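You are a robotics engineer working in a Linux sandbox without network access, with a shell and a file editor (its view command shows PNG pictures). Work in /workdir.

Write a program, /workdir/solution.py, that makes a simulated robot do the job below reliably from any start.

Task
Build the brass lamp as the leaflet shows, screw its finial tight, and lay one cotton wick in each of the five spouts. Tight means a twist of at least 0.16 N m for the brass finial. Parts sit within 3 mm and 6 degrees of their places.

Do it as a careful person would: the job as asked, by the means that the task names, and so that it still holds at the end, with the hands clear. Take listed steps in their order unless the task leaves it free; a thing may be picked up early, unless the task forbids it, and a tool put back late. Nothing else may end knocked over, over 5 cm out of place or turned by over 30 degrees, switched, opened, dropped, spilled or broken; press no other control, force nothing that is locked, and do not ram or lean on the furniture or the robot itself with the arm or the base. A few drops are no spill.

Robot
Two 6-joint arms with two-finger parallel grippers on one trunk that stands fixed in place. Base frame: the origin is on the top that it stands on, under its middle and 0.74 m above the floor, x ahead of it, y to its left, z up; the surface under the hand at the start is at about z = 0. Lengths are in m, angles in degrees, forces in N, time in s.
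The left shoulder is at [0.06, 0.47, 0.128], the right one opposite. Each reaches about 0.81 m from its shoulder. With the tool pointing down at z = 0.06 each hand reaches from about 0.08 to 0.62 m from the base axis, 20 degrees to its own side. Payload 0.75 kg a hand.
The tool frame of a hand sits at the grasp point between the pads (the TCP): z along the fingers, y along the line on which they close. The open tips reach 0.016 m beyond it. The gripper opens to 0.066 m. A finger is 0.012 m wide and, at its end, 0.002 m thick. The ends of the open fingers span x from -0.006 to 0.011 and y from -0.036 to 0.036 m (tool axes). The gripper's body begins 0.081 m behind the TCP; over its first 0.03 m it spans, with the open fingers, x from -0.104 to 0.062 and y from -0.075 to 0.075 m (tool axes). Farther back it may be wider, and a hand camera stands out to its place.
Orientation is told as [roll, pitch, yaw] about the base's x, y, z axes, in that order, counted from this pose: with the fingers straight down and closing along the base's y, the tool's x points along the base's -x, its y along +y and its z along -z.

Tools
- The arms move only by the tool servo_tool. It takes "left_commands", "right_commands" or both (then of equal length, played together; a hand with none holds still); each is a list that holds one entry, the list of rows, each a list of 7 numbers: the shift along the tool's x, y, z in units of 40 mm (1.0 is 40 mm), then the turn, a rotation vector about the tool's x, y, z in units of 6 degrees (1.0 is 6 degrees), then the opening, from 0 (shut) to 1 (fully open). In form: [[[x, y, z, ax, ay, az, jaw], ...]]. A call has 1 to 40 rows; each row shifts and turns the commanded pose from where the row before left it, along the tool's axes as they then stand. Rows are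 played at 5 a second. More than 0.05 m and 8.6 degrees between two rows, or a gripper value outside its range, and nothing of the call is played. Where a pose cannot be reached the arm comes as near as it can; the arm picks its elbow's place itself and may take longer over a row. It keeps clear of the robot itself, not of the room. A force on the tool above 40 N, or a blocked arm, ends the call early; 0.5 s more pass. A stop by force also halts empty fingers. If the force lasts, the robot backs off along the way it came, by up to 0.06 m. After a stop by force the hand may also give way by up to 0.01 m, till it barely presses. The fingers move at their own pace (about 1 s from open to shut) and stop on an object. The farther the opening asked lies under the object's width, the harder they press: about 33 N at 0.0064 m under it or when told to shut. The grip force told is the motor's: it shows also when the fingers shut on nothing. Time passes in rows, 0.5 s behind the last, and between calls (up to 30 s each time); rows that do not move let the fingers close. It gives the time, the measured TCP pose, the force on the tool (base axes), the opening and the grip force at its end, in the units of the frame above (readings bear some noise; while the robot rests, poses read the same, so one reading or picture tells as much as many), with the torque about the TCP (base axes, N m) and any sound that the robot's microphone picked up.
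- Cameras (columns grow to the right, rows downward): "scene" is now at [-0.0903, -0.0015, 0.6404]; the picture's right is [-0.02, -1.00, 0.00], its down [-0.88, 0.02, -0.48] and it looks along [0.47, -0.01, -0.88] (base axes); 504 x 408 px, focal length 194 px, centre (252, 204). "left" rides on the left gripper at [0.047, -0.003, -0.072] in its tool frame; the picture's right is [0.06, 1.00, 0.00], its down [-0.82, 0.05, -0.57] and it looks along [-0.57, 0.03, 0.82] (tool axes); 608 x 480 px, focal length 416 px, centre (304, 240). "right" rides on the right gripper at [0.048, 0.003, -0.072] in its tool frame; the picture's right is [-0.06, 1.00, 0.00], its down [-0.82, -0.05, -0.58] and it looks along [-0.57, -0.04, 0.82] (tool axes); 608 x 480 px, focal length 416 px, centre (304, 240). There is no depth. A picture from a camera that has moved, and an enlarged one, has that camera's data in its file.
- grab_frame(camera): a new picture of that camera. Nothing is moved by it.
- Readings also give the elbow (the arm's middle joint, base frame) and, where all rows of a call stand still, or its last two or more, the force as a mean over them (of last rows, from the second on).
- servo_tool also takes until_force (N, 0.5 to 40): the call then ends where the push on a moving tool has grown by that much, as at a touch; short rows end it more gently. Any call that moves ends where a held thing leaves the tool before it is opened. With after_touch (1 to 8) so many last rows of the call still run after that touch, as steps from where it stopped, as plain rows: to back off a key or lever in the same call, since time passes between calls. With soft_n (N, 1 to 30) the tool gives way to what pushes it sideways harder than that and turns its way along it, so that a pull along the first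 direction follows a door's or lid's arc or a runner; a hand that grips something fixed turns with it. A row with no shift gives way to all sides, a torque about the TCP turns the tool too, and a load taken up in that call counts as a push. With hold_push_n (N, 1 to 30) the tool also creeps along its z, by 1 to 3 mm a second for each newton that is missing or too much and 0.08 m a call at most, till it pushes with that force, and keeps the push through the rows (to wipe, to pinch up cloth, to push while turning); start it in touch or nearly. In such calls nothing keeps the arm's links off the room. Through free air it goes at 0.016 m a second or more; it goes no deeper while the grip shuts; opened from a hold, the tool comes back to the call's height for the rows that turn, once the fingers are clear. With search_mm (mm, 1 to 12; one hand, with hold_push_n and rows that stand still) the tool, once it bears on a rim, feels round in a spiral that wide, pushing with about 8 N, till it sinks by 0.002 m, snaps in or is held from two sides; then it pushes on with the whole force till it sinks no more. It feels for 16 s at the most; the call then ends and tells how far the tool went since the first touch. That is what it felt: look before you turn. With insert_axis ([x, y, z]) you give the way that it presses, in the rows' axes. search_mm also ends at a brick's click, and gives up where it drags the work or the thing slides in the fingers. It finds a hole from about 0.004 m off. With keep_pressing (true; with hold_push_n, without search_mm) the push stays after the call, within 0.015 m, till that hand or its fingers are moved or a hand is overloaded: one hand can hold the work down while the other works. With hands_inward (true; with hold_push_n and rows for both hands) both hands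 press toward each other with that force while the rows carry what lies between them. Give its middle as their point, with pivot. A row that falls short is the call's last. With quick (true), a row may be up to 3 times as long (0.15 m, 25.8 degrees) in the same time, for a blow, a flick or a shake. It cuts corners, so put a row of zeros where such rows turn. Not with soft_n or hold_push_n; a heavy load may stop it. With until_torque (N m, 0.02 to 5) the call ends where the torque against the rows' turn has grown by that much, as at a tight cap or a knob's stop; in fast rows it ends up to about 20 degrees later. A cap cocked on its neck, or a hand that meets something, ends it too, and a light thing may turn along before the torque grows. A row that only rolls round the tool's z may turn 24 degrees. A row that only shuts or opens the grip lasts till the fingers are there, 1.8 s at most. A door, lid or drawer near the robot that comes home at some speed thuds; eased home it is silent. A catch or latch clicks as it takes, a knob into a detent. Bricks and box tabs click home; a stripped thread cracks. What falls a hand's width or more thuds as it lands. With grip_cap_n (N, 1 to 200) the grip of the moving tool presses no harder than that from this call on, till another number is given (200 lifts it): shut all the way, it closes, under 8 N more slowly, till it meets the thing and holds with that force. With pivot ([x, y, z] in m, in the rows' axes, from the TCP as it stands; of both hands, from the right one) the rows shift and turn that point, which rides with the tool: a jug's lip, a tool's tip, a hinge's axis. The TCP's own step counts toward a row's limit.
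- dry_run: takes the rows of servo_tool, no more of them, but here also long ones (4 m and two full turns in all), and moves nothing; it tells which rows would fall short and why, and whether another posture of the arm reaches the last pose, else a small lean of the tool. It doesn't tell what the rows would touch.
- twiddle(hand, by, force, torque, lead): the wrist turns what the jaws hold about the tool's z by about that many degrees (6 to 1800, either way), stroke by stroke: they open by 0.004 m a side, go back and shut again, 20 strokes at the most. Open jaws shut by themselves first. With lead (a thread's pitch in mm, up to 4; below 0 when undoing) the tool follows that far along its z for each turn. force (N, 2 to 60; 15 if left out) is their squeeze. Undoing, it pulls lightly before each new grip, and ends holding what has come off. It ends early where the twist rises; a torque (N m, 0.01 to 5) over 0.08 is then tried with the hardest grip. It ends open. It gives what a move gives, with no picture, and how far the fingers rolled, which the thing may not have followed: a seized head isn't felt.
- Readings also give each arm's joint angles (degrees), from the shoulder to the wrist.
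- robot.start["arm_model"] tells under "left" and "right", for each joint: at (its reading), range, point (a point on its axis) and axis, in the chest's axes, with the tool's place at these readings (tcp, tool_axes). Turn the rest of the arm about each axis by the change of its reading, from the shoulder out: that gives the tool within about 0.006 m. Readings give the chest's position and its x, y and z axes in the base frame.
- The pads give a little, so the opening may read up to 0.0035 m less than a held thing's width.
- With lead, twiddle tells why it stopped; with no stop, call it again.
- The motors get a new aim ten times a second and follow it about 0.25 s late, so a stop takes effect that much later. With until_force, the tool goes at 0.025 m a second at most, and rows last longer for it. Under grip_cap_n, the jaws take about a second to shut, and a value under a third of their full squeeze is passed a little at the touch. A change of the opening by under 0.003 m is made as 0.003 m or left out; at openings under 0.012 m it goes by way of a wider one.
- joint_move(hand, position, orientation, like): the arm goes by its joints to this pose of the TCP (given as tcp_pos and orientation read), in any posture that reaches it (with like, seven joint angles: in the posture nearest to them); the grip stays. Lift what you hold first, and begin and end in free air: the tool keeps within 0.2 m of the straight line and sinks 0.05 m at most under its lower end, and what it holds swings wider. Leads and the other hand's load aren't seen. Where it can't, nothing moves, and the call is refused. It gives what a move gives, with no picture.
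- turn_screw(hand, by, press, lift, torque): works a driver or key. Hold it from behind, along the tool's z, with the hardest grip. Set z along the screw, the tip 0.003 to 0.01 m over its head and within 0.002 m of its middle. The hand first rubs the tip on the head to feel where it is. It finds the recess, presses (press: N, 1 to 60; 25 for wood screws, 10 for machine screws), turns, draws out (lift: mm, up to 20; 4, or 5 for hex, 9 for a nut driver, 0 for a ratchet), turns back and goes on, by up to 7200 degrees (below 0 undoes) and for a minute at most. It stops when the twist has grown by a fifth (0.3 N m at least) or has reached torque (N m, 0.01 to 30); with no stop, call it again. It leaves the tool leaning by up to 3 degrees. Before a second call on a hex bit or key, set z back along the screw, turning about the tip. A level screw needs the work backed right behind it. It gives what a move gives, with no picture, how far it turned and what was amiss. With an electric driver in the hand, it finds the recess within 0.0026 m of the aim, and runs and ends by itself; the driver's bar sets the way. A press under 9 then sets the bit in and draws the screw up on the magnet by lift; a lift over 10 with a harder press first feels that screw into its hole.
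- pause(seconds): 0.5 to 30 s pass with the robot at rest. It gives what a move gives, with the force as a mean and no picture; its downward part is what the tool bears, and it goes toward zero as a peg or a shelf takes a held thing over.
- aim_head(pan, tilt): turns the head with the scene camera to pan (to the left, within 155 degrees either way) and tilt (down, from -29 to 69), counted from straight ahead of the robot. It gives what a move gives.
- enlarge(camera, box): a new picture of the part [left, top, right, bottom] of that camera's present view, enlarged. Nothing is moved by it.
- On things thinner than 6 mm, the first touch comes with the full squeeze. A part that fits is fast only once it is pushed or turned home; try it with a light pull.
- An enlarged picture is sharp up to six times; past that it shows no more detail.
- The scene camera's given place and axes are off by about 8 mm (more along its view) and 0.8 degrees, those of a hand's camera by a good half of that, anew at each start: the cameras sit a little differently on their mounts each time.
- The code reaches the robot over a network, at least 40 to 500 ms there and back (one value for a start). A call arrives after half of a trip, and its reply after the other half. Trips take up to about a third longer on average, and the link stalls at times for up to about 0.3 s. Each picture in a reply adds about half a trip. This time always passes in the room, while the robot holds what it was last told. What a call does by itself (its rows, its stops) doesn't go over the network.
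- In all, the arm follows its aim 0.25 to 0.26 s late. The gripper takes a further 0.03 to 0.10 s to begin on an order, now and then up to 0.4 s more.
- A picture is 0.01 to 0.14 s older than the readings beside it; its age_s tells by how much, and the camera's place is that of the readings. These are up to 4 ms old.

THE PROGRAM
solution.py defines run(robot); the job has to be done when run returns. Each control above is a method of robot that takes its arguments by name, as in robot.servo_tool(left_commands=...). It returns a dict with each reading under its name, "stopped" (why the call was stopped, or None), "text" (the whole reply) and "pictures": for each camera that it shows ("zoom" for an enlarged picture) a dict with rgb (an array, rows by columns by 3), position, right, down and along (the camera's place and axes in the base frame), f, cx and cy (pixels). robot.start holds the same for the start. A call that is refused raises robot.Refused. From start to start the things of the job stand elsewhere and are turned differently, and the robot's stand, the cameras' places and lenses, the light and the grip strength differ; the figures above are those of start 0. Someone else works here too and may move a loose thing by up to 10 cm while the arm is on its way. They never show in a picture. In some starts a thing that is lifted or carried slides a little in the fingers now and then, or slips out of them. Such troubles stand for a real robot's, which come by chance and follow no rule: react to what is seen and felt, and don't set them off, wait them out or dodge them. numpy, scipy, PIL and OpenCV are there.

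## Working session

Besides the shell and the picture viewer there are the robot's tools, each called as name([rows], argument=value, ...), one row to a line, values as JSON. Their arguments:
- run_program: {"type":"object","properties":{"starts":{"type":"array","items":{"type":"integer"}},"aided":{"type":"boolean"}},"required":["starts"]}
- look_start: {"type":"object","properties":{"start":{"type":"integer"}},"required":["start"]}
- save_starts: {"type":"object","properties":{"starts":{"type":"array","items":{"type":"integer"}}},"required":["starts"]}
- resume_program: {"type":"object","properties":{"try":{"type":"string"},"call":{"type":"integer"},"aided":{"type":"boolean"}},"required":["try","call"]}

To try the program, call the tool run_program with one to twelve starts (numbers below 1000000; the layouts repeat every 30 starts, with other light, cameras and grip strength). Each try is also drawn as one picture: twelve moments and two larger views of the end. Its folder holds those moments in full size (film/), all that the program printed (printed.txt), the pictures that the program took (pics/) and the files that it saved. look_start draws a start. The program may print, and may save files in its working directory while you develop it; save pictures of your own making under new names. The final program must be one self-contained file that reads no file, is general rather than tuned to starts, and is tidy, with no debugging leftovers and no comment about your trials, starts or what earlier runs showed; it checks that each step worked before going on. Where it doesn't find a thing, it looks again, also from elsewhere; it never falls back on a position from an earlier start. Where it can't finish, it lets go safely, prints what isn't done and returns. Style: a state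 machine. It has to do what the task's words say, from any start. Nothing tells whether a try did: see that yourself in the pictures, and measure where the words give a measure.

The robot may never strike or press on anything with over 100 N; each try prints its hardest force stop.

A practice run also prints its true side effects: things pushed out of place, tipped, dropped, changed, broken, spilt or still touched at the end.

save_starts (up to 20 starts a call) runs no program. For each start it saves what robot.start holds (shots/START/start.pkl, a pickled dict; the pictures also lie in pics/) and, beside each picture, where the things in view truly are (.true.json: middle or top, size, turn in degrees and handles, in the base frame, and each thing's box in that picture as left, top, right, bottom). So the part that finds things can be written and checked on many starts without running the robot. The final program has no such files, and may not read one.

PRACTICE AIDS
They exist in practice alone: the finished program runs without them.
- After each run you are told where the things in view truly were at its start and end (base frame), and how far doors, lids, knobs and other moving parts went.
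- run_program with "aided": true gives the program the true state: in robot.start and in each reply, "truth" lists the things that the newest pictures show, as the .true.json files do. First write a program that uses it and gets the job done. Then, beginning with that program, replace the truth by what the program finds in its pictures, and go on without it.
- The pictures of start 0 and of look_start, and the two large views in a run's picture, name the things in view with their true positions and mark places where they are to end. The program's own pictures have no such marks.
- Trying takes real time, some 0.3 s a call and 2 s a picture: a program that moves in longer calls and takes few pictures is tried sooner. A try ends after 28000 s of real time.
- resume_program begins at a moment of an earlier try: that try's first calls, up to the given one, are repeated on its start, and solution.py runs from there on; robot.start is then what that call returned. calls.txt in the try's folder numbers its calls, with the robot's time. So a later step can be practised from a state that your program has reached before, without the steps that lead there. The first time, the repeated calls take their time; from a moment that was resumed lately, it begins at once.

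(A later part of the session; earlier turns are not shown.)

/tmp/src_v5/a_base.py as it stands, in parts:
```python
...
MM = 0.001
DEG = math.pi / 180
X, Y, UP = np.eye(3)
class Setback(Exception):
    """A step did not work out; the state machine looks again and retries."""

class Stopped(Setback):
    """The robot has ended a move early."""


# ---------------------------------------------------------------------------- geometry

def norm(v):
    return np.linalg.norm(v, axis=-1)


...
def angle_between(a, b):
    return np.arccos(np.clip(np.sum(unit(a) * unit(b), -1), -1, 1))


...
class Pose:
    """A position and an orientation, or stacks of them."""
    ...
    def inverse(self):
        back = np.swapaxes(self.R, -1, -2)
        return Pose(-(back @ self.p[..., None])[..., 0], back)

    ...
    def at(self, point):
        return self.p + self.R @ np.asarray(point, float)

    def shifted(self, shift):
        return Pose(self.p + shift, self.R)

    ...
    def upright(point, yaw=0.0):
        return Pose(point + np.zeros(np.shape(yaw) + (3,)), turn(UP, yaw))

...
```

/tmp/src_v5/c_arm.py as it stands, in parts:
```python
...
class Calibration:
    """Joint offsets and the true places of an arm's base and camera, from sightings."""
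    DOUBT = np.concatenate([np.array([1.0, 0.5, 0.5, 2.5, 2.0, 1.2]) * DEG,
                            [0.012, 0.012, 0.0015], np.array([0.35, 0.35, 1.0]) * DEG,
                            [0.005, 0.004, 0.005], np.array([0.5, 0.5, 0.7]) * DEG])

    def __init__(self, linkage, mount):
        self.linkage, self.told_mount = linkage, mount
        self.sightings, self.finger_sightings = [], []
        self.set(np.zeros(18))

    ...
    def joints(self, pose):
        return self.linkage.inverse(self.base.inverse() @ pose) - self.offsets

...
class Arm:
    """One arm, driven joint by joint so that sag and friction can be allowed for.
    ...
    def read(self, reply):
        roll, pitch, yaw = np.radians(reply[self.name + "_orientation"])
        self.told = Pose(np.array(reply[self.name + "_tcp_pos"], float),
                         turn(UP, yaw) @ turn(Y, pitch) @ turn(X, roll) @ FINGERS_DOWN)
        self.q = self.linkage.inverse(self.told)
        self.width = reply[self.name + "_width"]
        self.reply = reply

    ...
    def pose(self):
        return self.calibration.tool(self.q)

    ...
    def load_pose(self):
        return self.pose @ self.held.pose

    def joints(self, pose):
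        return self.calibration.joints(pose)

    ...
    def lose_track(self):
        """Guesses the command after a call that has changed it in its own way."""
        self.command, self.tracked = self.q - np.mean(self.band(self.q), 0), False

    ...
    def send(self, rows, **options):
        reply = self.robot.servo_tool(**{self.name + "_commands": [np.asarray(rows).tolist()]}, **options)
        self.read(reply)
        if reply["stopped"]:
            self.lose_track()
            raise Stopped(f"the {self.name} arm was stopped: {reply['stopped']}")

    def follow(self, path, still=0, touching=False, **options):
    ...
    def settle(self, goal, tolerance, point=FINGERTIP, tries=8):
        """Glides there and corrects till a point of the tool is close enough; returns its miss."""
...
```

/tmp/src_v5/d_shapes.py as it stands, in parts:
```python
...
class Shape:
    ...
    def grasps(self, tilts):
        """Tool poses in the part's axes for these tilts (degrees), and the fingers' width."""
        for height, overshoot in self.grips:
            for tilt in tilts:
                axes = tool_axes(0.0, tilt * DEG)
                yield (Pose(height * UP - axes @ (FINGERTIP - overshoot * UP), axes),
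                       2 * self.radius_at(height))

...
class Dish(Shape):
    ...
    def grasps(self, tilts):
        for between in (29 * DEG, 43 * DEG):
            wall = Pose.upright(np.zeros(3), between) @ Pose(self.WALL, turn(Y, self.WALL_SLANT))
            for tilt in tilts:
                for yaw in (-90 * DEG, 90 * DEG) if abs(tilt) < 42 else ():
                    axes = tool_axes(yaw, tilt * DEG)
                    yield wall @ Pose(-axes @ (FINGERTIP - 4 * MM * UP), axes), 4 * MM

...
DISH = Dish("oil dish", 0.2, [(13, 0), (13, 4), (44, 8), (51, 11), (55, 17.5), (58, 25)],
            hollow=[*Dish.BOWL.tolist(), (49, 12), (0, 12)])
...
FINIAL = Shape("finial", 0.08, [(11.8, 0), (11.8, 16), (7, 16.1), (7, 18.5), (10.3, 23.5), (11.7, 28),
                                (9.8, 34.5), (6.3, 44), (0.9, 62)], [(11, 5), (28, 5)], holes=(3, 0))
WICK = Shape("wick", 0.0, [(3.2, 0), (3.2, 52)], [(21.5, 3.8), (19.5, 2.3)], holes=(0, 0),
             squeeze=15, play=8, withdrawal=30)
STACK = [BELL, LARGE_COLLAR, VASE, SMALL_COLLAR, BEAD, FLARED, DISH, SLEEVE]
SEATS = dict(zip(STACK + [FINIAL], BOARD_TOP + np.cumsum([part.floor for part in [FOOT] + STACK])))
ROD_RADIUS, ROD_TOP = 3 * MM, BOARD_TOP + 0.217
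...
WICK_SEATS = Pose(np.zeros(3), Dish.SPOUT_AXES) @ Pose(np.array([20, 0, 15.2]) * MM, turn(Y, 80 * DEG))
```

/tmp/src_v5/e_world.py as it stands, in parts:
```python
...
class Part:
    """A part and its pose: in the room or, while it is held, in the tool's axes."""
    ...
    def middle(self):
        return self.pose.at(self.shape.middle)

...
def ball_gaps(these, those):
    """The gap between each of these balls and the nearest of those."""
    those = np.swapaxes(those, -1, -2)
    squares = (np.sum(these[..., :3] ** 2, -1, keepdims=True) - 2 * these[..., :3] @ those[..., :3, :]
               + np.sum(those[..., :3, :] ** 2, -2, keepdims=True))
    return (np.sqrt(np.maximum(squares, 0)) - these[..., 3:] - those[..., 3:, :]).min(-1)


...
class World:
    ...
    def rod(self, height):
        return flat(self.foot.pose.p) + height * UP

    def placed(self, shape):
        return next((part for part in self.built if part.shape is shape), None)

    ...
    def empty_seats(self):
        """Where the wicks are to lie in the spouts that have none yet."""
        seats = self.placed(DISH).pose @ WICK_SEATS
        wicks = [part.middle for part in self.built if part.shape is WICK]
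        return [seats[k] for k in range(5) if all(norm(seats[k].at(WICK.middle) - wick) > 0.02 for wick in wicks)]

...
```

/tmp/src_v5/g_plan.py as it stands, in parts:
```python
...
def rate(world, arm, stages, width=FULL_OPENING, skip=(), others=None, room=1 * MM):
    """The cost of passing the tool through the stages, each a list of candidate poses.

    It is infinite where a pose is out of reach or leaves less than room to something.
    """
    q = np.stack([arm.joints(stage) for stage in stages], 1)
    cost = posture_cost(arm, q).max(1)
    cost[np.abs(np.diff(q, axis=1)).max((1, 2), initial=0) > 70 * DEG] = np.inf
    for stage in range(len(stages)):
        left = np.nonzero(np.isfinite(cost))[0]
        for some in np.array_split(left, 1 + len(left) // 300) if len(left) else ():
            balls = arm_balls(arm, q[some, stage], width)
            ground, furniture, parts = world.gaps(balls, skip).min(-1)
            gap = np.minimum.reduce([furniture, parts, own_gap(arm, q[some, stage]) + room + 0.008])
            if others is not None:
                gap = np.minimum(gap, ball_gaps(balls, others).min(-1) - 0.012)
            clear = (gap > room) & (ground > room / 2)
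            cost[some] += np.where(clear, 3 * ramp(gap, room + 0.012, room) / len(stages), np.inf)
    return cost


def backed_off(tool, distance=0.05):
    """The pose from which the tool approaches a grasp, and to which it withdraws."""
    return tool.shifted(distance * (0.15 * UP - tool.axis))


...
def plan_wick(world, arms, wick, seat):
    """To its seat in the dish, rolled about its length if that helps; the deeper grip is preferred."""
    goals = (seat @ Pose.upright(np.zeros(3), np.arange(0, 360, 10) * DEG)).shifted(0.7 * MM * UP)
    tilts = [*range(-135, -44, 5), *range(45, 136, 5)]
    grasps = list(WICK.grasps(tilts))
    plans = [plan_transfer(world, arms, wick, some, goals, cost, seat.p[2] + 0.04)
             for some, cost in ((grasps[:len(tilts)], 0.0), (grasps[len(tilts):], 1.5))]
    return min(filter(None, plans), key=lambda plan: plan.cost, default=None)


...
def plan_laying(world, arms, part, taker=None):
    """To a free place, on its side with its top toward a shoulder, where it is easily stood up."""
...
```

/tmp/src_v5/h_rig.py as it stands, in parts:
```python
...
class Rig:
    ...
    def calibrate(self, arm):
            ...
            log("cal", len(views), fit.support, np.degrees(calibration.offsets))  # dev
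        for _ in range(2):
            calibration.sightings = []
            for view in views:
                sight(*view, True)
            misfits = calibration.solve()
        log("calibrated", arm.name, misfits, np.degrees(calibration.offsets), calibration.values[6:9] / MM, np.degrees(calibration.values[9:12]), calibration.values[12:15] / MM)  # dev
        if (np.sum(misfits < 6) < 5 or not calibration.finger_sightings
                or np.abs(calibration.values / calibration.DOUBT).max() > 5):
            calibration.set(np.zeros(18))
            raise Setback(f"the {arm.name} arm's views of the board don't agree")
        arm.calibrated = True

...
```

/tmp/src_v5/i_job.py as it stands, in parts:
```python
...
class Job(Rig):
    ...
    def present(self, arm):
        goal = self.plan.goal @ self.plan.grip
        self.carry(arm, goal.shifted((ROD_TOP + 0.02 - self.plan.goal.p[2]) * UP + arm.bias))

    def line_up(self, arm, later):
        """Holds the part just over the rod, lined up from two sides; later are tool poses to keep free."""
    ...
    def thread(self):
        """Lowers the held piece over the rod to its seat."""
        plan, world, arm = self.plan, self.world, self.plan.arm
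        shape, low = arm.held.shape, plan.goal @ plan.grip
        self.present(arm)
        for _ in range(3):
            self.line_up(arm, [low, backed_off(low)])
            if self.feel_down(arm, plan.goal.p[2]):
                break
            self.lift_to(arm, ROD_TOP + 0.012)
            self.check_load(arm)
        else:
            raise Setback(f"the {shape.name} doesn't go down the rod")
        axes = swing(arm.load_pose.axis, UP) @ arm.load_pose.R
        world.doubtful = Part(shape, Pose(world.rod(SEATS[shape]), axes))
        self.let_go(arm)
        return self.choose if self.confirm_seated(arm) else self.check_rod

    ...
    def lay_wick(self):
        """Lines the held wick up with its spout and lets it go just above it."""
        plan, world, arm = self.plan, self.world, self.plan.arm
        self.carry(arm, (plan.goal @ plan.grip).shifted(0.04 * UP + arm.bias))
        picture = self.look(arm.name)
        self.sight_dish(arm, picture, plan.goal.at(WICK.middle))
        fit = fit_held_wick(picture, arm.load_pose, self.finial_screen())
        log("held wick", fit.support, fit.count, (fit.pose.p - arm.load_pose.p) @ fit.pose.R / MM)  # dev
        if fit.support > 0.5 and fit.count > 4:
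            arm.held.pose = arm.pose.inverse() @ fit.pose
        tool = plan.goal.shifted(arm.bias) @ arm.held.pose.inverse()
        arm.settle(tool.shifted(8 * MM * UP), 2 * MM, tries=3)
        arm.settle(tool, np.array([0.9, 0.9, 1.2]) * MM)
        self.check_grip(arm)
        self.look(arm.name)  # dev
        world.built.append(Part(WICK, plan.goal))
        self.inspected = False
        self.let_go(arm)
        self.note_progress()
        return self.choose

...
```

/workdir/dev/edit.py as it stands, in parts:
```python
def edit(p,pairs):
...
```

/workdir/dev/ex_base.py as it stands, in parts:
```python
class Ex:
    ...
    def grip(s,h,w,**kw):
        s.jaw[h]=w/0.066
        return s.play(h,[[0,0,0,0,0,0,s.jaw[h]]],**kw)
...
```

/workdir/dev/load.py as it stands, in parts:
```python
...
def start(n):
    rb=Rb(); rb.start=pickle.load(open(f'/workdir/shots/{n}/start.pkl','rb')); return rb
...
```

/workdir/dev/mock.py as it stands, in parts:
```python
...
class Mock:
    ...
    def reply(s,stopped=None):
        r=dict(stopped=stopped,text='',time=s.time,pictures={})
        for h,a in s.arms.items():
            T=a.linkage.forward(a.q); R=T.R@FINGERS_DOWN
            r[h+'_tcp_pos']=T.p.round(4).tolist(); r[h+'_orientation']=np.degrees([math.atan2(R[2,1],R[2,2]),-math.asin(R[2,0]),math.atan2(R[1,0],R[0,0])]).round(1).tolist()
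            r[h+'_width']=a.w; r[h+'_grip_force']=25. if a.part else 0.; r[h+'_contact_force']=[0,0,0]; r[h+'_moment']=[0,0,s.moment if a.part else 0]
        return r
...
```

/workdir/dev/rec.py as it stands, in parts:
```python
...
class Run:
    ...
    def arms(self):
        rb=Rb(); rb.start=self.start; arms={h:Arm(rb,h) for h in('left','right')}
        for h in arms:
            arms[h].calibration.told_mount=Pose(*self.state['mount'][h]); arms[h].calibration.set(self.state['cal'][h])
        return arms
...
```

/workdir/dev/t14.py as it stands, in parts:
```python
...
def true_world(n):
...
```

```bash
cd /workdir; cat > /tmp/e1.py <<'EOF'
exec(open('/workdir/dev/edit.py').read())
edit('src/c_arm.py', [
 ("np.array([1.0, 0.5, 0.5, 2.5, 2.0, 1.2]) * DEG", "np.array([1.0, 0.5, 0.5, 2.5, 2.0, 2.5]) * DEG"),
 ("""        if reply["stopped"]:
            self.lose_track()
            raise Stopped(f"the {self.name} arm was stopped: {reply['stopped']}")
""", """        if reply["stopped"] or "out of reach" in reply["text"]:
            self.lose_track()
            raise Setback(f"the {self.name} arm was stopped: {reply['stopped'] or 'out of reach'}")
"""),
])
edit('src/a_base.py', [('''class Stopped(Setback):
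    """The robot has ended a move early."""


''','')])
edit('src/h_rig.py', [("np.abs(calibration.values / calibration.DOUBT).max() > 5):","np.abs(calibration.values / calibration.DOUBT).max() > 8):")])
edit('src/g_plan.py', [("tilts = [*range(-135, -44, 5), *range(45, 136, 5)]","tilts = [*range(-90, -44, 5), *range(45, 96, 5)]"),
 ("gap = np.minimum(gap, ball_gaps(balls, others).min(-1) - 0.012)","gap = np.minimum(gap, ball_gaps(balls, others).min(-1) - 0.016)")])
edit('src/i_job.py', [
 ("""        self.present(arm)
        for _ in range(3):
            self.line_up(arm, [low, backed_off(low)])
""","""        way = [low.shifted(rise * UP) for rise in np.arange(0, ROD_TOP - plan.goal.p[2], 0.025)]
        self.present(arm)
        for _ in range(3):
            self.line_up(arm, way + [backed_off(low)])
"""),
 ("""        if fit.support > 0.5 and fit.count > 4:
            arm.held.pose = arm.pose.inverse() @ fit.pose
        tool = plan.goal.shifted(arm.bias) @ arm.held.pose.inverse()
        arm.settle(tool.shifted(8 * MM * UP), 2 * MM, tries=3)
        arm.settle(tool, np.array([0.9, 0.9, 1.2]) * MM)
""","""        if fit.count >= 14 and fit.support > 0.45 + norm(fit.pose.p - arm.load_pose.p) / 0.015:
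            arm.held.pose = arm.pose.inverse() @ fit.pose
        tool = plan.goal.shifted(arm.bias) @ arm.held.pose.inverse()
        if (arm.settle(tool.shifted(8 * MM * UP), 2 * MM, tries=3) > 5 * MM
                or arm.settle(tool, np.array([0.9, 0.9, 1.2]) * MM) > 4 * MM):
            raise Setback("the wick doesn't get into its spout")
"""),
])
EOF
python /tmp/e1.py; grep -n "Stopped" src/*.py dev/*.py; grep -h "^\[.*plan wick" runs/017_*/printed.txt | awk '{for(i=1;i<=NF;i++) if($i=="tilt") print $(i+1)}' | sort -n | uniq -c; cat dev/mock.py
```

```text
      3 65.00
      3 70.00
     15 75.00
     10 80.00
     11 85.00
     15 90.00
      4 95.00
      7 100.00
"""Offline stand-in for the robot: exact kinematics, crude pictures, simple gripping. mock.py [fault=..] N ..."""
exec(open('/workdir/dev/t14.py').read().split("if __name__")[0])
BOX=lambda lo,hi: np.array([[x,y,z] for x in(lo[0],hi[0]) for y in(lo[1],hi[1]) for z in(lo[2],hi[2])])
class Mock:
    class Refused(Exception): pass
    def __init__(s,n,faults=()):
        s.start=start(n).start; s.W=true_world(n); s.time=0; s.faults=faults; s.rng=np.random.default_rng(n); s.tight=False
        s.arms={h:Arm(s,h) for h in('left','right')}; s.lens={c:Picture(d) for c,d in s.start['pictures'].items()}
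        for a in s.arms.values(): a.cmd=a.linkage.forward(a.command); a.w=0.066; a.part=None; a.rel=None
        s.depth=None; s.picks=0; s.moment=0; s.sounds=[]
        for sh in SEATS:
            if not any(p.shape is sh for p in s.W.loose):
                spots,_=free_spots(s.W,Part(sh,ORIGIN),None); s.W.loose.append(Part(sh,Pose.upright(spots[-1]))); print('  (mock put',sh.name,')')
    def parts(s): return s.W.loose+s.W.built+[a.part for a in s.arms.values() if a.part]
    def reply(s,stopped=None):
        r=dict(stopped=stopped,text='',time=s.time,pictures={})
        for h,a in s.arms.items():
            T=a.linkage.forward(a.q); R=T.R@FINGERS_DOWN
            r[h+'_tcp_pos']=T.p.round(4).tolist(); r[h+'_orientation']=np.degrees([math.atan2(R[2,1],R[2,2]),-math.asin(R[2,0]),math.atan2(R[1,0],R[0,0])]).round(1).tolist()
            r[h+'_width']=a.w; r[h+'_grip_force']=25. if a.part else 0.; r[h+'_contact_force']=[0,0,0]; r[h+'_moment']=[0,0,s.moment if a.part else 0]
        return r
    def go(s,a):
        c=a.linkage.inverse(a.cmd.shifted(getattr(a,'noise',0))); c=c if np.isfinite(c).all() else a.linkage.inverse(a.cmd); assert np.isfinite(c).all(),'out of reach'
        lo,hi=a.band(c); a.q=np.clip(a.q,c+lo,c+hi); W=s.W
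        if not a.part: return
        T=a.linkage.forward(a.q); p=a.part; new=T@a.rel; sh=p.shape; off=norm(flat(new.p-W.rod(0))); floor=None; stop=None
        if sh is FINIAL and (s.depth is not None or off<1.5*MM and new.p[2]<THREAD_START):
            d=rotation_vector(new.R@p.pose.R.T)[2]; s.depth=(s.depth or 0)-d/2/math.pi*PITCH; s.moment=0.05
            if s.depth>THREAD_START-SEATS[FINIAL]: s.depth=THREAD_START-SEATS[FINIAL]; s.tight=True; s.moment=0.2
            floor=THREAD_START-max(s.depth,0)
            if s.depth<=0.03*MM and new.p[2]>THREAD_START or s.depth<0: s.depth=None; floor=max(THREAD_START,new.p[2])
            a.q=a.linkage.inverse(T.shifted((floor-new.p[2])*UP))
        elif sh is not WICK and 1.2*MM<off<sh.profile[0,0] and p.pose.p[2]>ROD_TOP-1*MM>new.p[2]-1*MM:
            a.q=a.linkage.inverse(T.shifted((ROD_TOP-new.p[2])*UP))
        p.pose=a.linkage.forward(a.q)@a.rel
        return stop
    def release(s,a):
        p,W=a.part,s.W; a.part=None; off=norm(flat(p.pose.p-W.rod(0))); up=lambda z:Pose(W.rod(z),swing(p.pose.axis,UP*np.sign(p.pose.axis[2]))@p.pose.R)
        if p.shape is FINIAL and s.depth is not None: p.pose=up(THREAD_START-s.depth); W.built.append(p)
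        elif p.shape is WICK and W.placed(DISH) and norm(flat(p.middle-W.rod(0)))<0.07:
            sl='slide' in s.faults and s.rng.random()<.4; print('  (mock wick slides)') if sl else 0; p.pose=p.pose.shifted(-0.7*MM*UP-(4*MM*p.pose.axis if sl else 0)); W.built.append(p); seats=W.placed(DISH).pose@WICK_SEATS; k=np.argmin(norm(seats.at(WICK.middle)-p.middle)); print('  (mock wick miss',(p.middle-seats[k].at(WICK.middle))/MM,')')
        elif p.shape is not WICK and abs(p.pose.axis[2])>0.9 and norm(flat(p.middle-W.rod(0)))<3*MM and p.middle[2]-p.shape.height/2<ROD_TOP:
            p.pose=Pose(W.rod(SEATS[p.shape]),p.pose.R if p.pose.axis[2]>0 else p.pose.R@turn(X,math.pi)); p.pose=up(SEATS[p.shape]); W.built.append(p)
        else:
            if norm(flat(p.middle-W.rod(0)))<0.09: p.pose=p.pose.shifted(flat(free_spots(W,p,None)[0][0]-p.middle))
            tilt=angle_between(p.pose.axis,UP); rests=np.concatenate([p.shape.rests,math.pi-p.shape.rests]) if p.shape.reversible else p.shape.rests
            t=rests[np.argmin(abs(rests-tilt))]; ax=math.cos(t)*UP+math.sin(t)*unit(flat(p.pose.axis)+1e-9); R=swing(p.pose.axis,ax)@p.pose.R
            p.pose=W.rested(p.shape,Pose(p.middle-R@p.shape.middle,R)); W.loose.append(p)
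    def jaw(s,a,w):
        if a.part:
            if w>a.w: s.release(a); a.w=w
            return
        T=a.linkage.forward(a.q)
        if w<a.w:
            ys=np.arange(-a.w/2,a.w/2,0.25*MM)
            for p in s.W.loose+[b for b in s.W.built if b.shape in(FINIAL,WICK)]:
                ins=np.array([p.shape.distance(p.pose.inverse().apply(T.apply(np.array([3.1*MM,0,z*MM])+np.outer(ys,Y))))<=0 for z in(15,13,11,9,7)]).any(0)
                if ins.sum()>3 and np.ptp(ys[ins])>w:
                    a.w=np.ptp(ys[ins])-0.3*MM; a.part=p; (s.W.loose if p in s.W.loose else s.W.built).remove(p)
                    p.pose=p.pose.shifted(-(ys[ins].max()+ys[ins].min())/2*flat(T.R[:,1])); a.rel=T.inverse()@p.pose; s.picks+=1; s.rows=0; return
        a.w=w
    def servo_tool(s,left_commands=None,right_commands=None,quick=False,**o):
        a=s.arms['left' if left_commands else 'right']; rows=np.array((left_commands or right_commands)[0]); s.time+=0.7
        noise=s.rng.normal(size=3)*0.6*MM
        assert 1<=len(rows)<=40 and np.isfinite(rows).all()
        for r in rows:
            assert norm(r[:3])*0.04<0.05*(3 if quick else 1) and norm(r[3:6])*6<8.6*(3 if quick else 1) and 0<=r[6]<=1
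            a.cmd=a.cmd@Pose(r[:3]*0.04,rotation(r[3:6]*6*DEG)); a.noise=noise; stop=s.go(a); s.jaw(a,r[6]*0.066); s.time+=0.2
            if a.part:
                s.rows+=1
                if ('drop%d'%s.picks) in s.faults and s.rows==14: s.release(a); a.w=0; print('  (mock drop)'); return s.reply('the held thing left the tool')
            T=a.linkage.forward(a.q); gap=s.W.gaps(moved_balls(T,hand_balls(a.w))).min(-1)
            if gap.min()<-2.5*MM: print('  (mock touch',a.name,gap/MM,')')
            if stop and 'until_torque' in o: a.cmd=T; return s.reply(stop)
        return s.reply()
    def joint_move(s,hand,position,orientation,like):
        a=s.arms[hand]; r,p,y=np.radians(orientation); a.cmd=Pose(np.array(position),turn(UP,y)@turn(Y,p)@turn(X,r)@FINGERS_DOWN); s.go(a); s.time+=1.5; return s.reply()
    def pause(s,seconds): s.time+=seconds; return s.reply()
    def aim_head(s,pan,tilt): return s.reply()
    def grab_frame(s,camera): return s.enlarge(camera,None)
    def enlarge(s,camera,box):
        L=s.lens[camera]; a=s.arms.get(camera); pose=a.linkage.forward(a.q)@a.calibration.told_mount if a else L.told
        b=box or [0,0,*L.size]; k=L.size[0]/(b[2]-b[0]); size=(L.size[0],int(round((b[3]-b[1])*k))); c=(L.centre+0.5-b[:2])*k
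        d=dict(rgb=np.zeros((size[1]*2,size[0]*2,3),np.uint8),position=pose.p,right=pose.R[:,0],down=pose.R[:,1],along=pose.R[:,2],f=L.f*k*2,cx=c[0]*2,cy=c[1]*2)
        pic=Picture(d); im=np.zeros_like(d['rgb']); im[:]=(215,205,175); W=s.W
        def fill(pts,col):
            if pic.local(pts)[:,2].min()>0.004: cv2.fillConvexPoly(im,cv2.convexHull(np.int32(np.clip(pic.project(pts),-2e4,2e4)*8)),col,shift=3)
        for x in np.arange(-0.14,0.139,0.04):
            for y in np.arange(-0.29,0.289,0.058): fill(W.board.apply(BOX((max(x-1e-3,-.1392),max(y-1e-3,-.2892),0.001),(min(x+.04,.1392),min(y+.058,.2892),0.011))),(125,62,50))
        for x in(-1,1): fill(W.board.apply(W.rails+x*RAIL_OFFSET*X+BOX((-.003,-.09,.012),(.003,.09,.02))),(70,40,30))
        items=[]; T=W.foot.pose
        for p in [W.foot]+s.parts():
            for i,l in enumerate(p.shape.lumps()):
                g=(1-0.12*(i%2))*{SLEEVE:.62,FINIAL:.7}.get(p.shape,1); pts=p.pose.apply(l); items.append((pts,(150,148,138) if p.shape is WICK else (200*g,160*g,60*g),-0.04 if p.shape is WICK and p in W.built else -0.04 if p.shape in (SLEEVE,FINIAL) and p in W.built and len(W.built)>9 else 0))
            if p.shape is DISH and p in W.built and unit(pose.p-p.middle)[2]>0.8:
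                A=heading(np.arange(48)*math.pi/24); items.append((p.pose.apply(0.0542*A+0.025*UP),(110,85,30),-0.0125)); items.append((p.pose.apply(0.05*A+0.013*UP),(200,160,60),-0.026))
            if p.shape is not WICK and p is not W.foot:
                for z,r,sg in((0,p.shape.holes[0],-1),(p.shape.floor,p.shape.holes[1],1)):
                    if r and sg*(p.pose.inverse().at(pose.p)[2]-z)>0: items.append((p.pose.apply(r*heading(np.arange(16)*math.pi/8)+z*UP),(40,30,12),-0.02 if p not in W.built else 0))
        top=max([0.044]+[p.pose.p[2]+p.shape.floor for p in W.built if p.shape is not WICK])
        for z in np.arange(top,ROD_TOP-1e-4,0.002):
            if not any(p.shape is not WICK and p.shape.distance(p.pose.inverse().at(W.rod(z+0.001)))<=0 for p in s.parts()):
                r=THREAD_RADIUS if z>ROD_TOP-THREAD_LENGTH else ROD_RADIUS; ring=r*heading(np.arange(16)*math.pi/8)
                items.append((np.vstack([ring+W.rod(z),ring+W.rod(min(z+.002,ROD_TOP))]),(130,100,35),-0.03))
        for b in s.arms.values():
            for side in(-1,1):
                f=np.vstack([FINGER,FINGER[[0,4]]*[1,0,1]+[0,.012,0]]); items.append((b.linkage.forward(b.q).apply((f+[0,b.w/2,0])*[1,side,1]),(25,25,28),-0.008))
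        for it in sorted(items,key=lambda it:-norm(it[0].mean(0)-pose.p)-(it[2] if len(it)>2 else 0)): fill(it[0],it[1])
        d.update(rgb=cv2.resize(im,size,interpolation=cv2.INTER_AREA),f=L.f*k,cx=c[0],cy=c[1]); s.last=d['rgb']; s.time+=0.2
        if os.environ.get('PICS'): cv2.imwrite('/tmp/mock/%03d.png'%CLOCK[0].calls,d['rgb'][...,::-1])
        return dict(stopped=None,text='',pictures={'zoom' if box else camera:d})
if __name__=='__main__':
    os.makedirs('/tmp/mock',exist_ok=True); os.chdir('/tmp/mock')
    for extra in [a for a in sys.argv[1:] if a.endswith('.py')]: exec(open('/workdir/'+extra).read())
    for n in [int(a) for a in sys.argv[1:] if a.isdigit()]:
        m=Mock(n,sys.argv[1:]); t0=time.time(); KEPT.clear(); SNAPS.clear(); run(m)
        print('RESULT',n,'built',len(m.W.built),'tight',m.tight,'loose',[p.shape.name for p in m.W.loose],'time %.0f cpu %.0f calls %d'%(m.time,time.time()-t0,CLOCK[0].calls),flush=True)
```

```bash
cd /workdir; grep -l plan_wick dev/*.py; cat dev/t14.py | head -50; cat dev/load.py; cat dev/build.py
```

```text
dev/t15.py
dev/t17.py
exec(open('/workdir/dev/load.py').read())
def true_world(n):
    T=truth(n)['things']; b=[t for t in T if 'board' in t['name']]; f=[t for t in T if 'foot' in t['name']][0]['centre']
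    W=World(Pose.upright([*(b[0]['centre'][:2] if b else (f[0]-.025,f[1])),0.])); W.rails=np.array([-0.085,-0.175,0])
    W.foot=Part(FOOT,Pose.upright([f[0],f[1],0.012]))
    for t in T:
        s=[s for s in SEATS if s.name in t['name']]
        if s:
            s=s[0]; tilt=t['tilt']*DEG; yaw=t['yaw']*DEG-math.pi/2
            if s is LARGE_COLLAR and tilt>0.1: yaw=math.pi
            R=turn(UP,yaw)@turn(Y,tilt); W.loose.append(Part(s,W.rested(s,Pose(np.array(t['centre'])-R@s.middle,R))))
    for k in range(5): W.loose.append(Part(WICK,Pose.along(W.board.at([-0.085-0.026,-0.105-0.035*k,0.0232]),X)))
    return W
if __name__=='__main__':
  for n in map(int,sys.argv[1:]):
    W=true_world(n); rb=start(n); arms=[Arm(rb,h) for h in('left','right')]; print('start',n,W.foot.pose.p)
    t0=time.time(); print('  cal',[len(plan_calibration(W,a)) for a in arms],time.time()-t0)
    for s in STACK+[FINIAL]:
        part=[p for p in W.loose if p.shape is s]
        if part:
          part=part[0]; t0=time.time()
          for pl in (plan_threading,plan_standing,plan_laying)[s is FINIAL:]:
            P=pl(W,arms,part)
            if P: break
          if P: print('  %-13s %-14s %-5s cost %.1f tilt %3.0f slide %3.0f'%(s.name,pl.__name__,P.arm.name,P.cost,angle_between(P.grip.axis,-UP)/DEG,(P.goal.p[2]-SEATS[s])/MM),np.round(np.degrees(P.arm.joints(part.pose@P.grip))),np.round(np.degrees(P.arm.joints(P.goal@P.grip))),'%.1fs'%(time.time()-t0))
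          else: print('  ',s.name,'NONE')
          W.loose.remove(part)
        W.built.append(Part(s,Pose.upright(W.rod(SEATS[s]))))
import pickle,sys,glob,os,time,json
_s=''.join(open(f).read() for f in sorted(glob.glob('/workdir/src/*.py')))+open('/workdir/dev/hooks.py').read()
open('/tmp/all_%d.py'%os.getuid(),'w').write(_s); exec(compile(_s,'/tmp/all_%d.py'%os.getuid(),'exec'))
class Rb:
    class Refused(Exception): pass
def start(n):
    rb=Rb(); rb.start=pickle.load(open(f'/workdir/shots/{n}/start.pkl','rb')); return rb
def truth(n):
    return json.load(open(glob.glob(f'/workdir/shots/{n}/pics/*scene*.true.json')[0]))
SHAPES={s.name:s for s in STACK+[FOOT,FINIAL,WICK]}
"""build.py [final] [extra.py ...] [RUN@CALL[@state]]"""
import glob,sys,pickle,base64
s=''.join(open(f).read() for f in sorted(glob.glob('/workdir/src/*.py')))
if 'final' in sys.argv:
    s=''.join(l for l in s.splitlines(True) if not l.rstrip().endswith('# dev'))
else:
    s+=open('/workdir/dev/hooks.py').read()
    for extra in sys.argv[1:]:
        if '@' in extra:
            tag,call,*state=extra.split('@'); d=glob.glob(f'/workdir/runs/{tag}*')[0]
            snaps=pickle.load(open(d+'/rec.pkl','rb'))['snaps']
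            c,label,data=[x for x in snaps if x[0]==int(call)][-1]
            label=state[0] if state else label
            s+=f'\nRESUME = {(c,label,base64.b64encode(data).decode())!r}\n'; print('resume',d,c,label)
        else: s+='\n'+open(extra).read()
compile(s,'solution.py','exec'); open('/workdir/solution.py','w').write(s); print(len(s.splitlines()),'lines')
```

```bash
cd /workdir; cat > dev/t53.py <<'EOF'
exec(open('/workdir/dev/t14.py').read().split("if __name__")[0])
rng=np.random.default_rng(1)
for n in map(int,sys.argv[1:]):
    W=true_world(n); rb=start(n); arms=[Arm(rb,h) for h in('left','right')]
    W.loose=[p for p in W.loose if p.shape is WICK]
    yaw=rng.uniform(0,72)*DEG
    for s in STACK+[FINIAL]: W.built.append(Part(s,Pose.upright(W.rod(SEATS[s]),yaw)))
    out=[]; t0=time.time()
    while W.empty_seats():
        seat=max(W.empty_seats(),key=lambda seat:norm(seat.at(WICK.middle)-arms[1].linkage.shoulder))
        P=None
        for w in sorted(W.loose,key=lambda p:-p.middle[1]):
            P=plan_wick(W,arms,w,seat)
            if P: break
        out.append('%s %3.0f c%.1f'%(P.arm.name[0],angle_between(P.grip.axis,-UP)/DEG,P.cost) if P else 'NONE')
        W.loose.remove(w); W.built.append(Part(WICK,seat))
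    print(n,'yaw %2.0f'%(yaw/DEG),W.rod(0)[:2],out,'%.0fs'%(time.time()-t0),flush=True)
EOF
(OMP_NUM_THREADS=1 python dev/t53.py $(seq 0 14) > /tmp/o1 &  OMP_NUM_THREADS=1 python dev/t53.py $(seq 15 29) > /tmp/o2; wait); cat /tmp/o1 /tmp/o2
```

```text
0 yaw 37 [ 0.23 -0.02] ['r  90 c1.5', 'r  95 c1.4', 'r  90 c1.3', 'r  95 c1.5', 'r  85 c2.0'] 8s
1 yaw 68 [0.28 0.08] ['l  90 c2.1', 'l  90 c2.4', 'l  85 c3.5', 'l  85 c4.4', 'r  70 c5.2'] 9s
2 yaw 10 [0.38 0.03] ['l  75 c3.7', 'l  85 c8.6', 'l  75 c6.1', 'r  70 c5.3', 'r  65 c4.6'] 12s
3 yaw 68 [ 0.38 -0.03] ['l  75 c9.8', 'r  90 c4.7', 'r  80 c4.6', 'r  80 c2.2', 'r  75 c2.1'] 8s
4 yaw 22 [0.28 0.08] ['l  85 c2.2', 'l  90 c2.4', 'l  85 c3.4', 'l  95 c4.3', 'r  65 c4.5'] 11s
5 yaw 30 [ 0.38 -0.02] ['l  90 c19.2', 'r  90 c5.8', 'r  80 c4.5', 'r  75 c2.4', 'r  75 c2.2'] 18s
6 yaw 60 [0.28 0.08] ['l  85 c2.1', 'l  80 c2.7', 'l  90 c3.3', 'l  75 c3.9', 'r  70 c5.0'] 9s
7 yaw 29 [0.38 0.08] ['l  80 c2.6', 'l  80 c2.8', 'l  95 c4.0', 'l  80 c5.2', 'l  85 c8.4'] 8s
8 yaw 40 [0.28 0.08] ['l  90 c2.0', 'l  85 c2.7', 'l  90 c3.4', 'l  75 c4.0', 'r  65 c4.4'] 8s
9 yaw  2 [ 0.32 -0.04] ['r  95 c2.1', 'r  85 c1.8', 'r  75 c2.0', 'r  85 c1.5', 'r  80 c1.4'] 7s
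10 yaw 54 [0.31 0.09] ['l  90 c2.0', 'l  80 c2.6', 'l  90 c3.2', 'l  75 c3.8', 'l  85 c5.9'] 10s
11 yaw 39 [0.38 0.03] ['l  85 c6.5', 'l  75 c4.4', 'NONE', 'r  70 c4.8', 'r  65 c5.2'] 17s
12 yaw 24 [0.33 0.03] ['l  75 c3.1', 'l  85 c4.4', 'r  70 c4.7', 'r  80 c4.6', 'r  65 c3.2'] 8s
13 yaw 57 [0.33 0.03] ['l  80 c3.7', 'l  80 c3.7', 'r  90 c4.9', 'r  75 c3.3', 'r  65 c3.4'] 9s
14 yaw 22 [0.31 0.11] ['l  85 c2.2', 'l  90 c2.4', 'l  85 c3.4', 'l  90 c5.3', 'l  75 c6.3'] 9s
15 yaw 37 [ 0.38 -0.02] ['l  85 c11.7', 'r  90 c5.2', 'r  80 c4.6', 'r  75 c2.0', 'r  75 c2.2'] 10s
16 yaw 68 [0.28 0.03] ['l  85 c2.7', 'l  95 c3.6', 'r  80 c4.9', 'r  75 c2.1', 'r  75 c2.4'] 9s
17 yaw 10 [0.28 0.08] ['l  90 c2.2', 'l  90 c2.4', 'l  85 c3.4', 'l  95 c4.4', 'r  70 c5.3'] 10s
18 yaw 68 [ 0.33 -0.07] ['r  90 c1.3', 'r  90 c1.2', 'r  85 c1.3', 'r  85 c1.5', 'r  90 c2.1'] 7s
19 yaw 22 [ 0.38 -0.02] ['NONE', 'r  90 c7.2', 'r  80 c4.1', 'r  75 c2.9', 'r  75 c2.4'] 17s
20 yaw 30 [ 0.26 -0.02] ['r  95 c1.7', 'r  95 c1.5', 'r  80 c1.4', 'r  75 c1.5', 'r  80 c1.6'] 9s
21 yaw 60 [ 0.38 -0.02] ['l  75 c9.4', 'r  90 c4.7', 'r  80 c4.7', 'r  75 c2.2', 'r  75 c2.1'] 11s
22 yaw 29 [0.33 0.1 ] ['l  95 c2.2', 'l  80 c2.8', 'l  95 c3.5', 'l  85 c5.2', 'l  85 c7.8'] 10s
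23 yaw 40 [0.37 0.03] ['l  85 c6.2', 'l  75 c4.2', 'NONE', 'r  70 c4.8', 'r  65 c4.8'] 18s
24 yaw  2 [ 0.28 -0.02] ['r  95 c1.5', 'r  85 c1.9', 'r  95 c2.2', 'r  80 c1.5', 'r  80 c1.8'] 8s
25 yaw 54 [0.28 0.08] ['l  85 c2.0', 'l  80 c2.7', 'l  90 c3.3', 'l  75 c3.9', 'r  70 c5.1'] 10s
26 yaw 39 [0.38 0.08] ['l  80 c2.6', 'l  80 c2.7', 'l  95 c4.0', 'l  80 c5.2', 'l  85 c8.6'] 10s
27 yaw 24 [0.28 0.07] ['l  85 c2.3', 'l  90 c2.5', 'l  85 c3.4', 'r  70 c4.7', 'r  65 c3.8'] 9s
28 yaw 57 [0.28 0.03] ['l  85 c2.9', 'l  80 c3.7', 'r  80 c4.5', 'r  75 c2.4', 'r  75 c2.2'] 10s
29 yaw 22 [ 0.28 -0.02] ['r  95 c1.4', 'r  95 c1.8', 'r  75 c2.2', 'r  80 c1.4', 'r  80 c1.7'] 8s
```

```bash
cd /workdir; cat > dev/t54.py <<'EOF'
exec(open('/workdir/dev/t14.py').read().split("if __name__")[0])
for n in map(int,sys.argv[1:]):
    W=true_world(n); rb=start(n); arms=[Arm(rb,h) for h in('left','right')]
    W.loose=[p for p in W.loose if p.shape is WICK]
    base=list(W.built)
    print(n,W.rod(0)[:2],W.board.p[:2],flush=True)
    for h in range(-60,200,10):
        W.built=[Part(s,Pose.upright(W.rod(SEATS[s]),h*DEG)) for s in STACK+[FINIAL]]
        seat=(W.placed(DISH).pose@WICK_SEATS)[0]
        w=sorted(W.loose,key=lambda p:-p.middle[1])[0]
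        P=plan_wick(W,arms,w,seat); txt='%s %3.0f c%.1f'%(P.arm.name[0],angle_between(P.grip.axis,-UP)/DEG,P.cost) if P else 'NONE'
        if not P or P.cost>9:
            taker=min(arms,key=lambda arm:norm(seat.at(WICK.middle)-arm.linkage.shoulder))
            Q=plan_laying(W,arms,w,taker)
            if Q:
                w2=Part(WICK,Q.goal); W.loose.remove(w); W.loose.append(w2)
                P2=plan_wick(W,arms,w2,seat); W.loose.remove(w2); W.loose.append(w)
                txt+=' via %s(%s c%.1f) -> '%(taker.name,Q.arm.name,Q.cost)+('%s %3.0f c%.1f'%(P2.arm.name[0],angle_between(P2.grip.axis,-UP)/DEG,P2.cost) if P2 else 'NONE')
            else: txt+=' no laying'
        print('   ',h,txt,flush=True)
EOF
(OMP_NUM_THREADS=1 python dev/t54.py 19 > /tmp/o1 &  OMP_NUM_THREADS=1 python dev/t54.py 11 > /tmp/o2; wait); paste /tmp/o1 /tmp/o2 | column -t -s$'\t'
```

```text
bash: column: command not found
```

```bash
cd /workdir; cat /tmp/o1 /tmp/o2
```

```text
19 [ 0.38 -0.02] [ 0.35 -0.02]
    -60 r  75 c3.0
    -50 r  75 c4.1
    -40 r  80 c4.5
    -30 r  80 c4.5
    -20 r  80 c4.5
    -10 r  90 c5.3
    0 r  90 c4.9
    10 r  90 c6.1
    20 NONE via right(right c2.8) -> NONE
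    30 NONE via left(right c4.3) -> l  90 c7.6
    40 l  80 c11.4 via left(right c4.3) -> l  85 c7.2
    50 l  70 c9.5 via left(right c4.3) -> l  85 c6.8
    60 l  75 c9.4 via left(right c4.3) -> l  85 c7.0
    70 l  75 c9.3 via left(right c4.2) -> l  85 c7.8
    80 l  75 c9.5 via left(right c4.2) -> NONE
    90 l  75 c10.0 via left(right c4.3) -> NONE
    100 r  90 c6.1
    110 r  90 c4.9
    120 r  90 c4.8
    130 r  85 c4.6
    140 r  80 c4.6
    150 r  80 c4.5
    160 r  75 c3.6
    170 r  75 c2.6
    180 r  75 c1.9
    190 r  75 c2.0
11 [0.38 0.03] [0.35 0.03]
    -60 r  70 c5.3
    -50 r  75 c6.3
    -40 NONE via right(right c3.5) -> NONE
    -30 NONE via left(left c3.8) -> NONE
    -20 l  90 c9.7 via left(left c3.8) -> l  90 c7.5
    -10 l  90 c7.9
    0 l  90 c7.2
    10 l  85 c7.0
    20 l  80 c7.0
    30 l  75 c6.7
    40 l  85 c6.4
    50 l  75 c5.0
    60 l  75 c4.1
    70 l  75 c3.8
    80 l  75 c3.8
    90 l  75 c3.7
    100 l  75 c3.7
    110 l  75 c3.6
    120 l  75 c3.4
    130 l  75 c3.3
    140 l  75 c3.4
    150 l  75 c3.5
    160 l  75 c3.4
    170 l  75 c3.4
    180 l  75 c3.4
    190 l  75 c3.5
```

```bash
cd /workdir; cat > dev/t55.py <<'EOF'
exec(open('/workdir/dev/t14.py').read().split("if __name__")[0])
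n=int(sys.argv[1])
W=true_world(n); rb=start(n); arms=[Arm(rb,h) for h in('left','right')]
W.loose=[p for p in W.loose if p.shape is WICK]
for h in map(int,sys.argv[2:]):
    W.built=[Part(s,Pose.upright(W.rod(SEATS[s]),h*DEG)) for s in STACK+[FINIAL]]
    seat=(W.placed(DISH).pose@WICK_SEATS)[0]
    goals=(seat @ Pose.upright(np.zeros(3), np.arange(0, 360, 10) * DEG)).shifted(0.7 * MM * UP)
    print('heading',h)
    for arm in arms:
        for tilt in [*range(-135,-44,5),*range(45,136,5)]:
          for k,(grip,width) in enumerate(WICK.grasps([tilt])):
            places=goals@grip; rise=np.outer(seat.p[2]+0.04-goals.p[:,2],UP)
            st=[places,backed_off(places,WICK.withdrawal),places.shifted(rise/2),places.shifted(rise)]
            c=rate(W,arm,st,width+WICK.play)
            ask=(np.maximum(np.abs(places.R[:, 2, 1]) - abs(grip.R[2, 1]), 0) / 0.25) ** 2
            if np.isfinite(c).any():
                i=np.argmin(c+ask); print('  ',arm.name,tilt,k,'c %.1f ask %.1f'%(c[i],ask[i]),'lean %.0f'%(angle_between(places[i].axis,-UP)/DEG),np.degrees(arm.joints(places[i])).round())
EOF
OMP_NUM_THREADS=1 python dev/t55.py 19 20 30; OMP_NUM_THREADS=1 python dev/t55.py 11 -40 -30
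```

```text
heading 20
heading 30
   left 90 1 c 3.7 ask 1.8 lean 22 [-56.  35.  43.   8.  82. -84.]
heading -40
heading -30
```

```bash
cd /workdir; grep -H "dish from the head" runs/01[67]_*/printed.txt | sed 's/\/printed.txt:\[[^]]*\] dish from the head \[[^]]*\]//'; grep -H "plan oil dish" runs/017_*/printed.txt | cut -c1-220
```

```text
runs/016_start0 [-0.32  0.5   0.15] [-0.26  0.14 -0.41]
runs/016_start1 [-0.53  2.59  0.05] [-0.16 -0.01 -1.98]
runs/016_start1 [-0.45  2.4   0.04] [-0.24 -0.03  0.05]
runs/016_start1 [-0.39  2.43 -0.02] [-0.12 -0.01 -0.02]
runs/016_start1 [-0.26  2.38 -0.14] [-0.12  0.01 -0.01]
runs/016_start1 [-0.31  2.35 -0.11] [-0.19 -0.06  0.02]
runs/016_start1 [-0.24  2.36 -0.15] [-0.12  0.02 -0.02]
runs/016_start1 [-0.38  2.39  0.01] [-0.13  0.02  0.02]
runs/016_start13 [-0.94  0.75  0.35] [ 0.16 -0.37 -1.16]
runs/016_start14 [-1.3  -1.69 -0.34] [ 0.83 -0.32 -0.21]
runs/016_start14 [-1.32 -1.72 -0.32] [ 0.81 -0.32 -0.02]
runs/016_start14 [-1.59 -1.66 -0.2 ] [ 0.92 -0.2  -0.08]
runs/016_start14 [-1.51 -1.68 -0.27] [ 0.88 -0.22 -0.02]
runs/016_start14 [-1.51 -1.66 -0.26] [ 0.9  -0.21 -0.01]
runs/016_start14 [-1.47 -1.68 -0.3 ] [ 0.91 -0.21  0.01]
runs/016_start14 [-1.5  -1.69 -0.27] [ 0.89 -0.21 -0.01]
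runs/016_start14 [-1.45 -1.58 -0.37] [ 0.9  -0.24  0.02]
runs/016_start18 [ 1.02 -0.84  0.22] [ 0.24 -0.22  0.22]
runs/016_start18 [ 0.65 -0.82  0.65] [ 0.17 -0.02  0.32]
runs/016_start18 [ 0.63 -0.81  0.64] [ 0.21 -0.03 -0.02]
runs/016_start2 [0.68 0.47 0.02] [ 0.09  0.25 -0.54]
runs/016_start22 [ 0.18  0.55 -0.18] [ 0.05  0.34 -0.28]
runs/016_start22 [ 0.27  0.56 -0.32] [ 0.06  0.34 -0.04]
runs/016_start22 [ 0.05  0.45 -0.11] [ 0.11  0.36 -0.05]
runs/016_start22 [ 0.    0.55 -0.08] [0.12 0.37 0.02]
runs/016_start22 [ 0.17  0.45 -0.2 ] [ 0.03  0.41 -0.03]
runs/016_start22 [-0.03  0.53 -0.04] [0.1  0.38 0.02]
runs/016_start22 [ 0.1   0.53 -0.19] [ 0.15  0.36 -0.02]
runs/016_start22 [ 0.06  0.49 -0.12] [ 0.1   0.43 -0.02]
runs/016_start3 [-0.2  -1.34  0.1 ] [-0.02 -0.21 -0.12]
runs/016_start3 [-0.31 -1.34  0.2 ] [-0.04 -0.07 -0.01]
runs/016_start3 [-0.38 -1.34  0.28] [-0.02 -0.05 -0.02]
runs/016_start4 [0.65 0.91 0.46] [ 0.   -0.04 -0.97]
runs/016_start5 [-1.85  0.29  0.71] [-0.32 -0.29 -0.69]
runs/017_start36 [-1.27  1.81  0.09] [ 0.   -0.6  -0.16]
runs/017_start38 [ 0.29  0.85 -0.34] [-0.06  0.05 -1.34]
runs/017_start39 [-1.69 -0.72  0.98] [-0.17 -0.01 -0.5 ]
runs/017_start39 [-1.35 -0.62  0.64] [-0.45 -0.19  7.44]
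runs/017_start40 [ 0.27 -1.05 -0.03] [ 0.03  0.08 -0.46]
runs/017_start40 [ 0.56 -1.07 -0.3 ] [0.17 0.11 0.11]
runs/017_start41 [ 0.57 -0.01  0.27] [-0.32  0.16  1.44]
runs/017_start42 [-0.55 -0.66  0.83] [ 0.54 -0.16 -0.56]
runs/017_start45 [-0.5  -0.35  0.23] [ 0.27  0.08 -0.75]
runs/017_start46 [-1.    1.85  0.53] [ 0.04 -0.39 -1.86]
runs/017_start47 [ 0.3  -3.4  -1.08] [ 1.18 -0.18 -0.37]
runs/017_start50 [ 0.47 -0.33 -0.94] [ 0.1  -0.18 -1.24]
runs/017_start51 [ 0.17 -0.01  0.  ] [ 0.22 -0.27  0.82]
runs/017_start36/printed.txt:[229   456] plan oil dish thread right 0.51 tilt 23.00 goal [0. 0. 1.] [ 74.  21. 100. -24.  60.  13.] [ 76.  23.  61. -12.  76. -51.]
runs/017_start38/printed.txt:[209   459] plan oil dish thread right 0.50 tilt 23.00 goal [0. 0. 1.] [ 74.  21. 100. -23.  60.  13.] [ 76.  24.  61. -11.  76. -51.]
runs/017_start39/printed.txt:[196   358] plan oil dish thread right 0.48 tilt 23.00 goal [0. 0. 1.] [ 28.   2. 129.  27.  38.  24.] [50.  5. 88. 13. 70. 52.]
runs/017_start40/printed.txt:[215   424] plan oil dish thread right 0.51 tilt 24.97 goal [0. 0. 1.] [ 64.  15. 111. -24.  38.  -7.] [ 70.  25.  59.  -4.  71. -53.]
runs/017_start41/printed.txt:[221   375] plan oil dish thread right 0.51 tilt 23.51 goal [0. 0. 1.] [ 57.  32.  82. -22.  72.  35.] [ 66.  25.  60. -13.  75. -40.]
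runs/017_start42/printed.txt:[252   466] plan oil dish thread right 0.51 tilt 23.51 goal [0. 0. 1.] [ 35.   7. 123.  27.  37.  31.] [57. 15. 74.  9. 69. 69.]
runs/017_start45/printed.txt:[202   354] plan oil dish thread right 0.43 tilt 23.51 goal [0. 0. 1.] [ 49.   9. 120. -24.  35. -47.] [ 59.  12.  79. -10.  69. -74.]
runs/017_start45/printed.txt:[217   380] plan oil dish thread right 0.47 tilt 23.51 goal [0. 0. 1.] [ 52.   9. 120. -27.  38. -36.] [ 59.  12.  80. -10.  69. -74.]
runs/017_start46/printed.txt:[213   455] plan oil dish thread right 0.50 tilt 23.51 goal [0. 0. 1.] [ 72.  17. 108. -24.  62.  15.] [ 79.  20.  68. -19.  81. -36.]
runs/017_start47/printed.txt:[204   407] plan oil dish thread right 0.55 tilt 23.51 goal [0. 0. 1.] [ 71.  11. 117. -30.  40. -28.] [ 75.  20.  67. -13.  71. -72.]
runs/017_start50/printed.txt:[193   385] plan oil dish thread right 0.46 tilt 23.51 goal [0. 0. 1.] [ 69.   9. 119. -22.  57.  13.] [ 79.   9.  83. -16.  77. -35.]
runs/017_start51/printed.txt:[215   461] plan oil dish thread right 0.44 tilt 23.51 goal [0. 0. 1.] [ 49.   7. 123. -22.  35. -16.] [ 61.  13.  78.  -8.  69. -45.]
```

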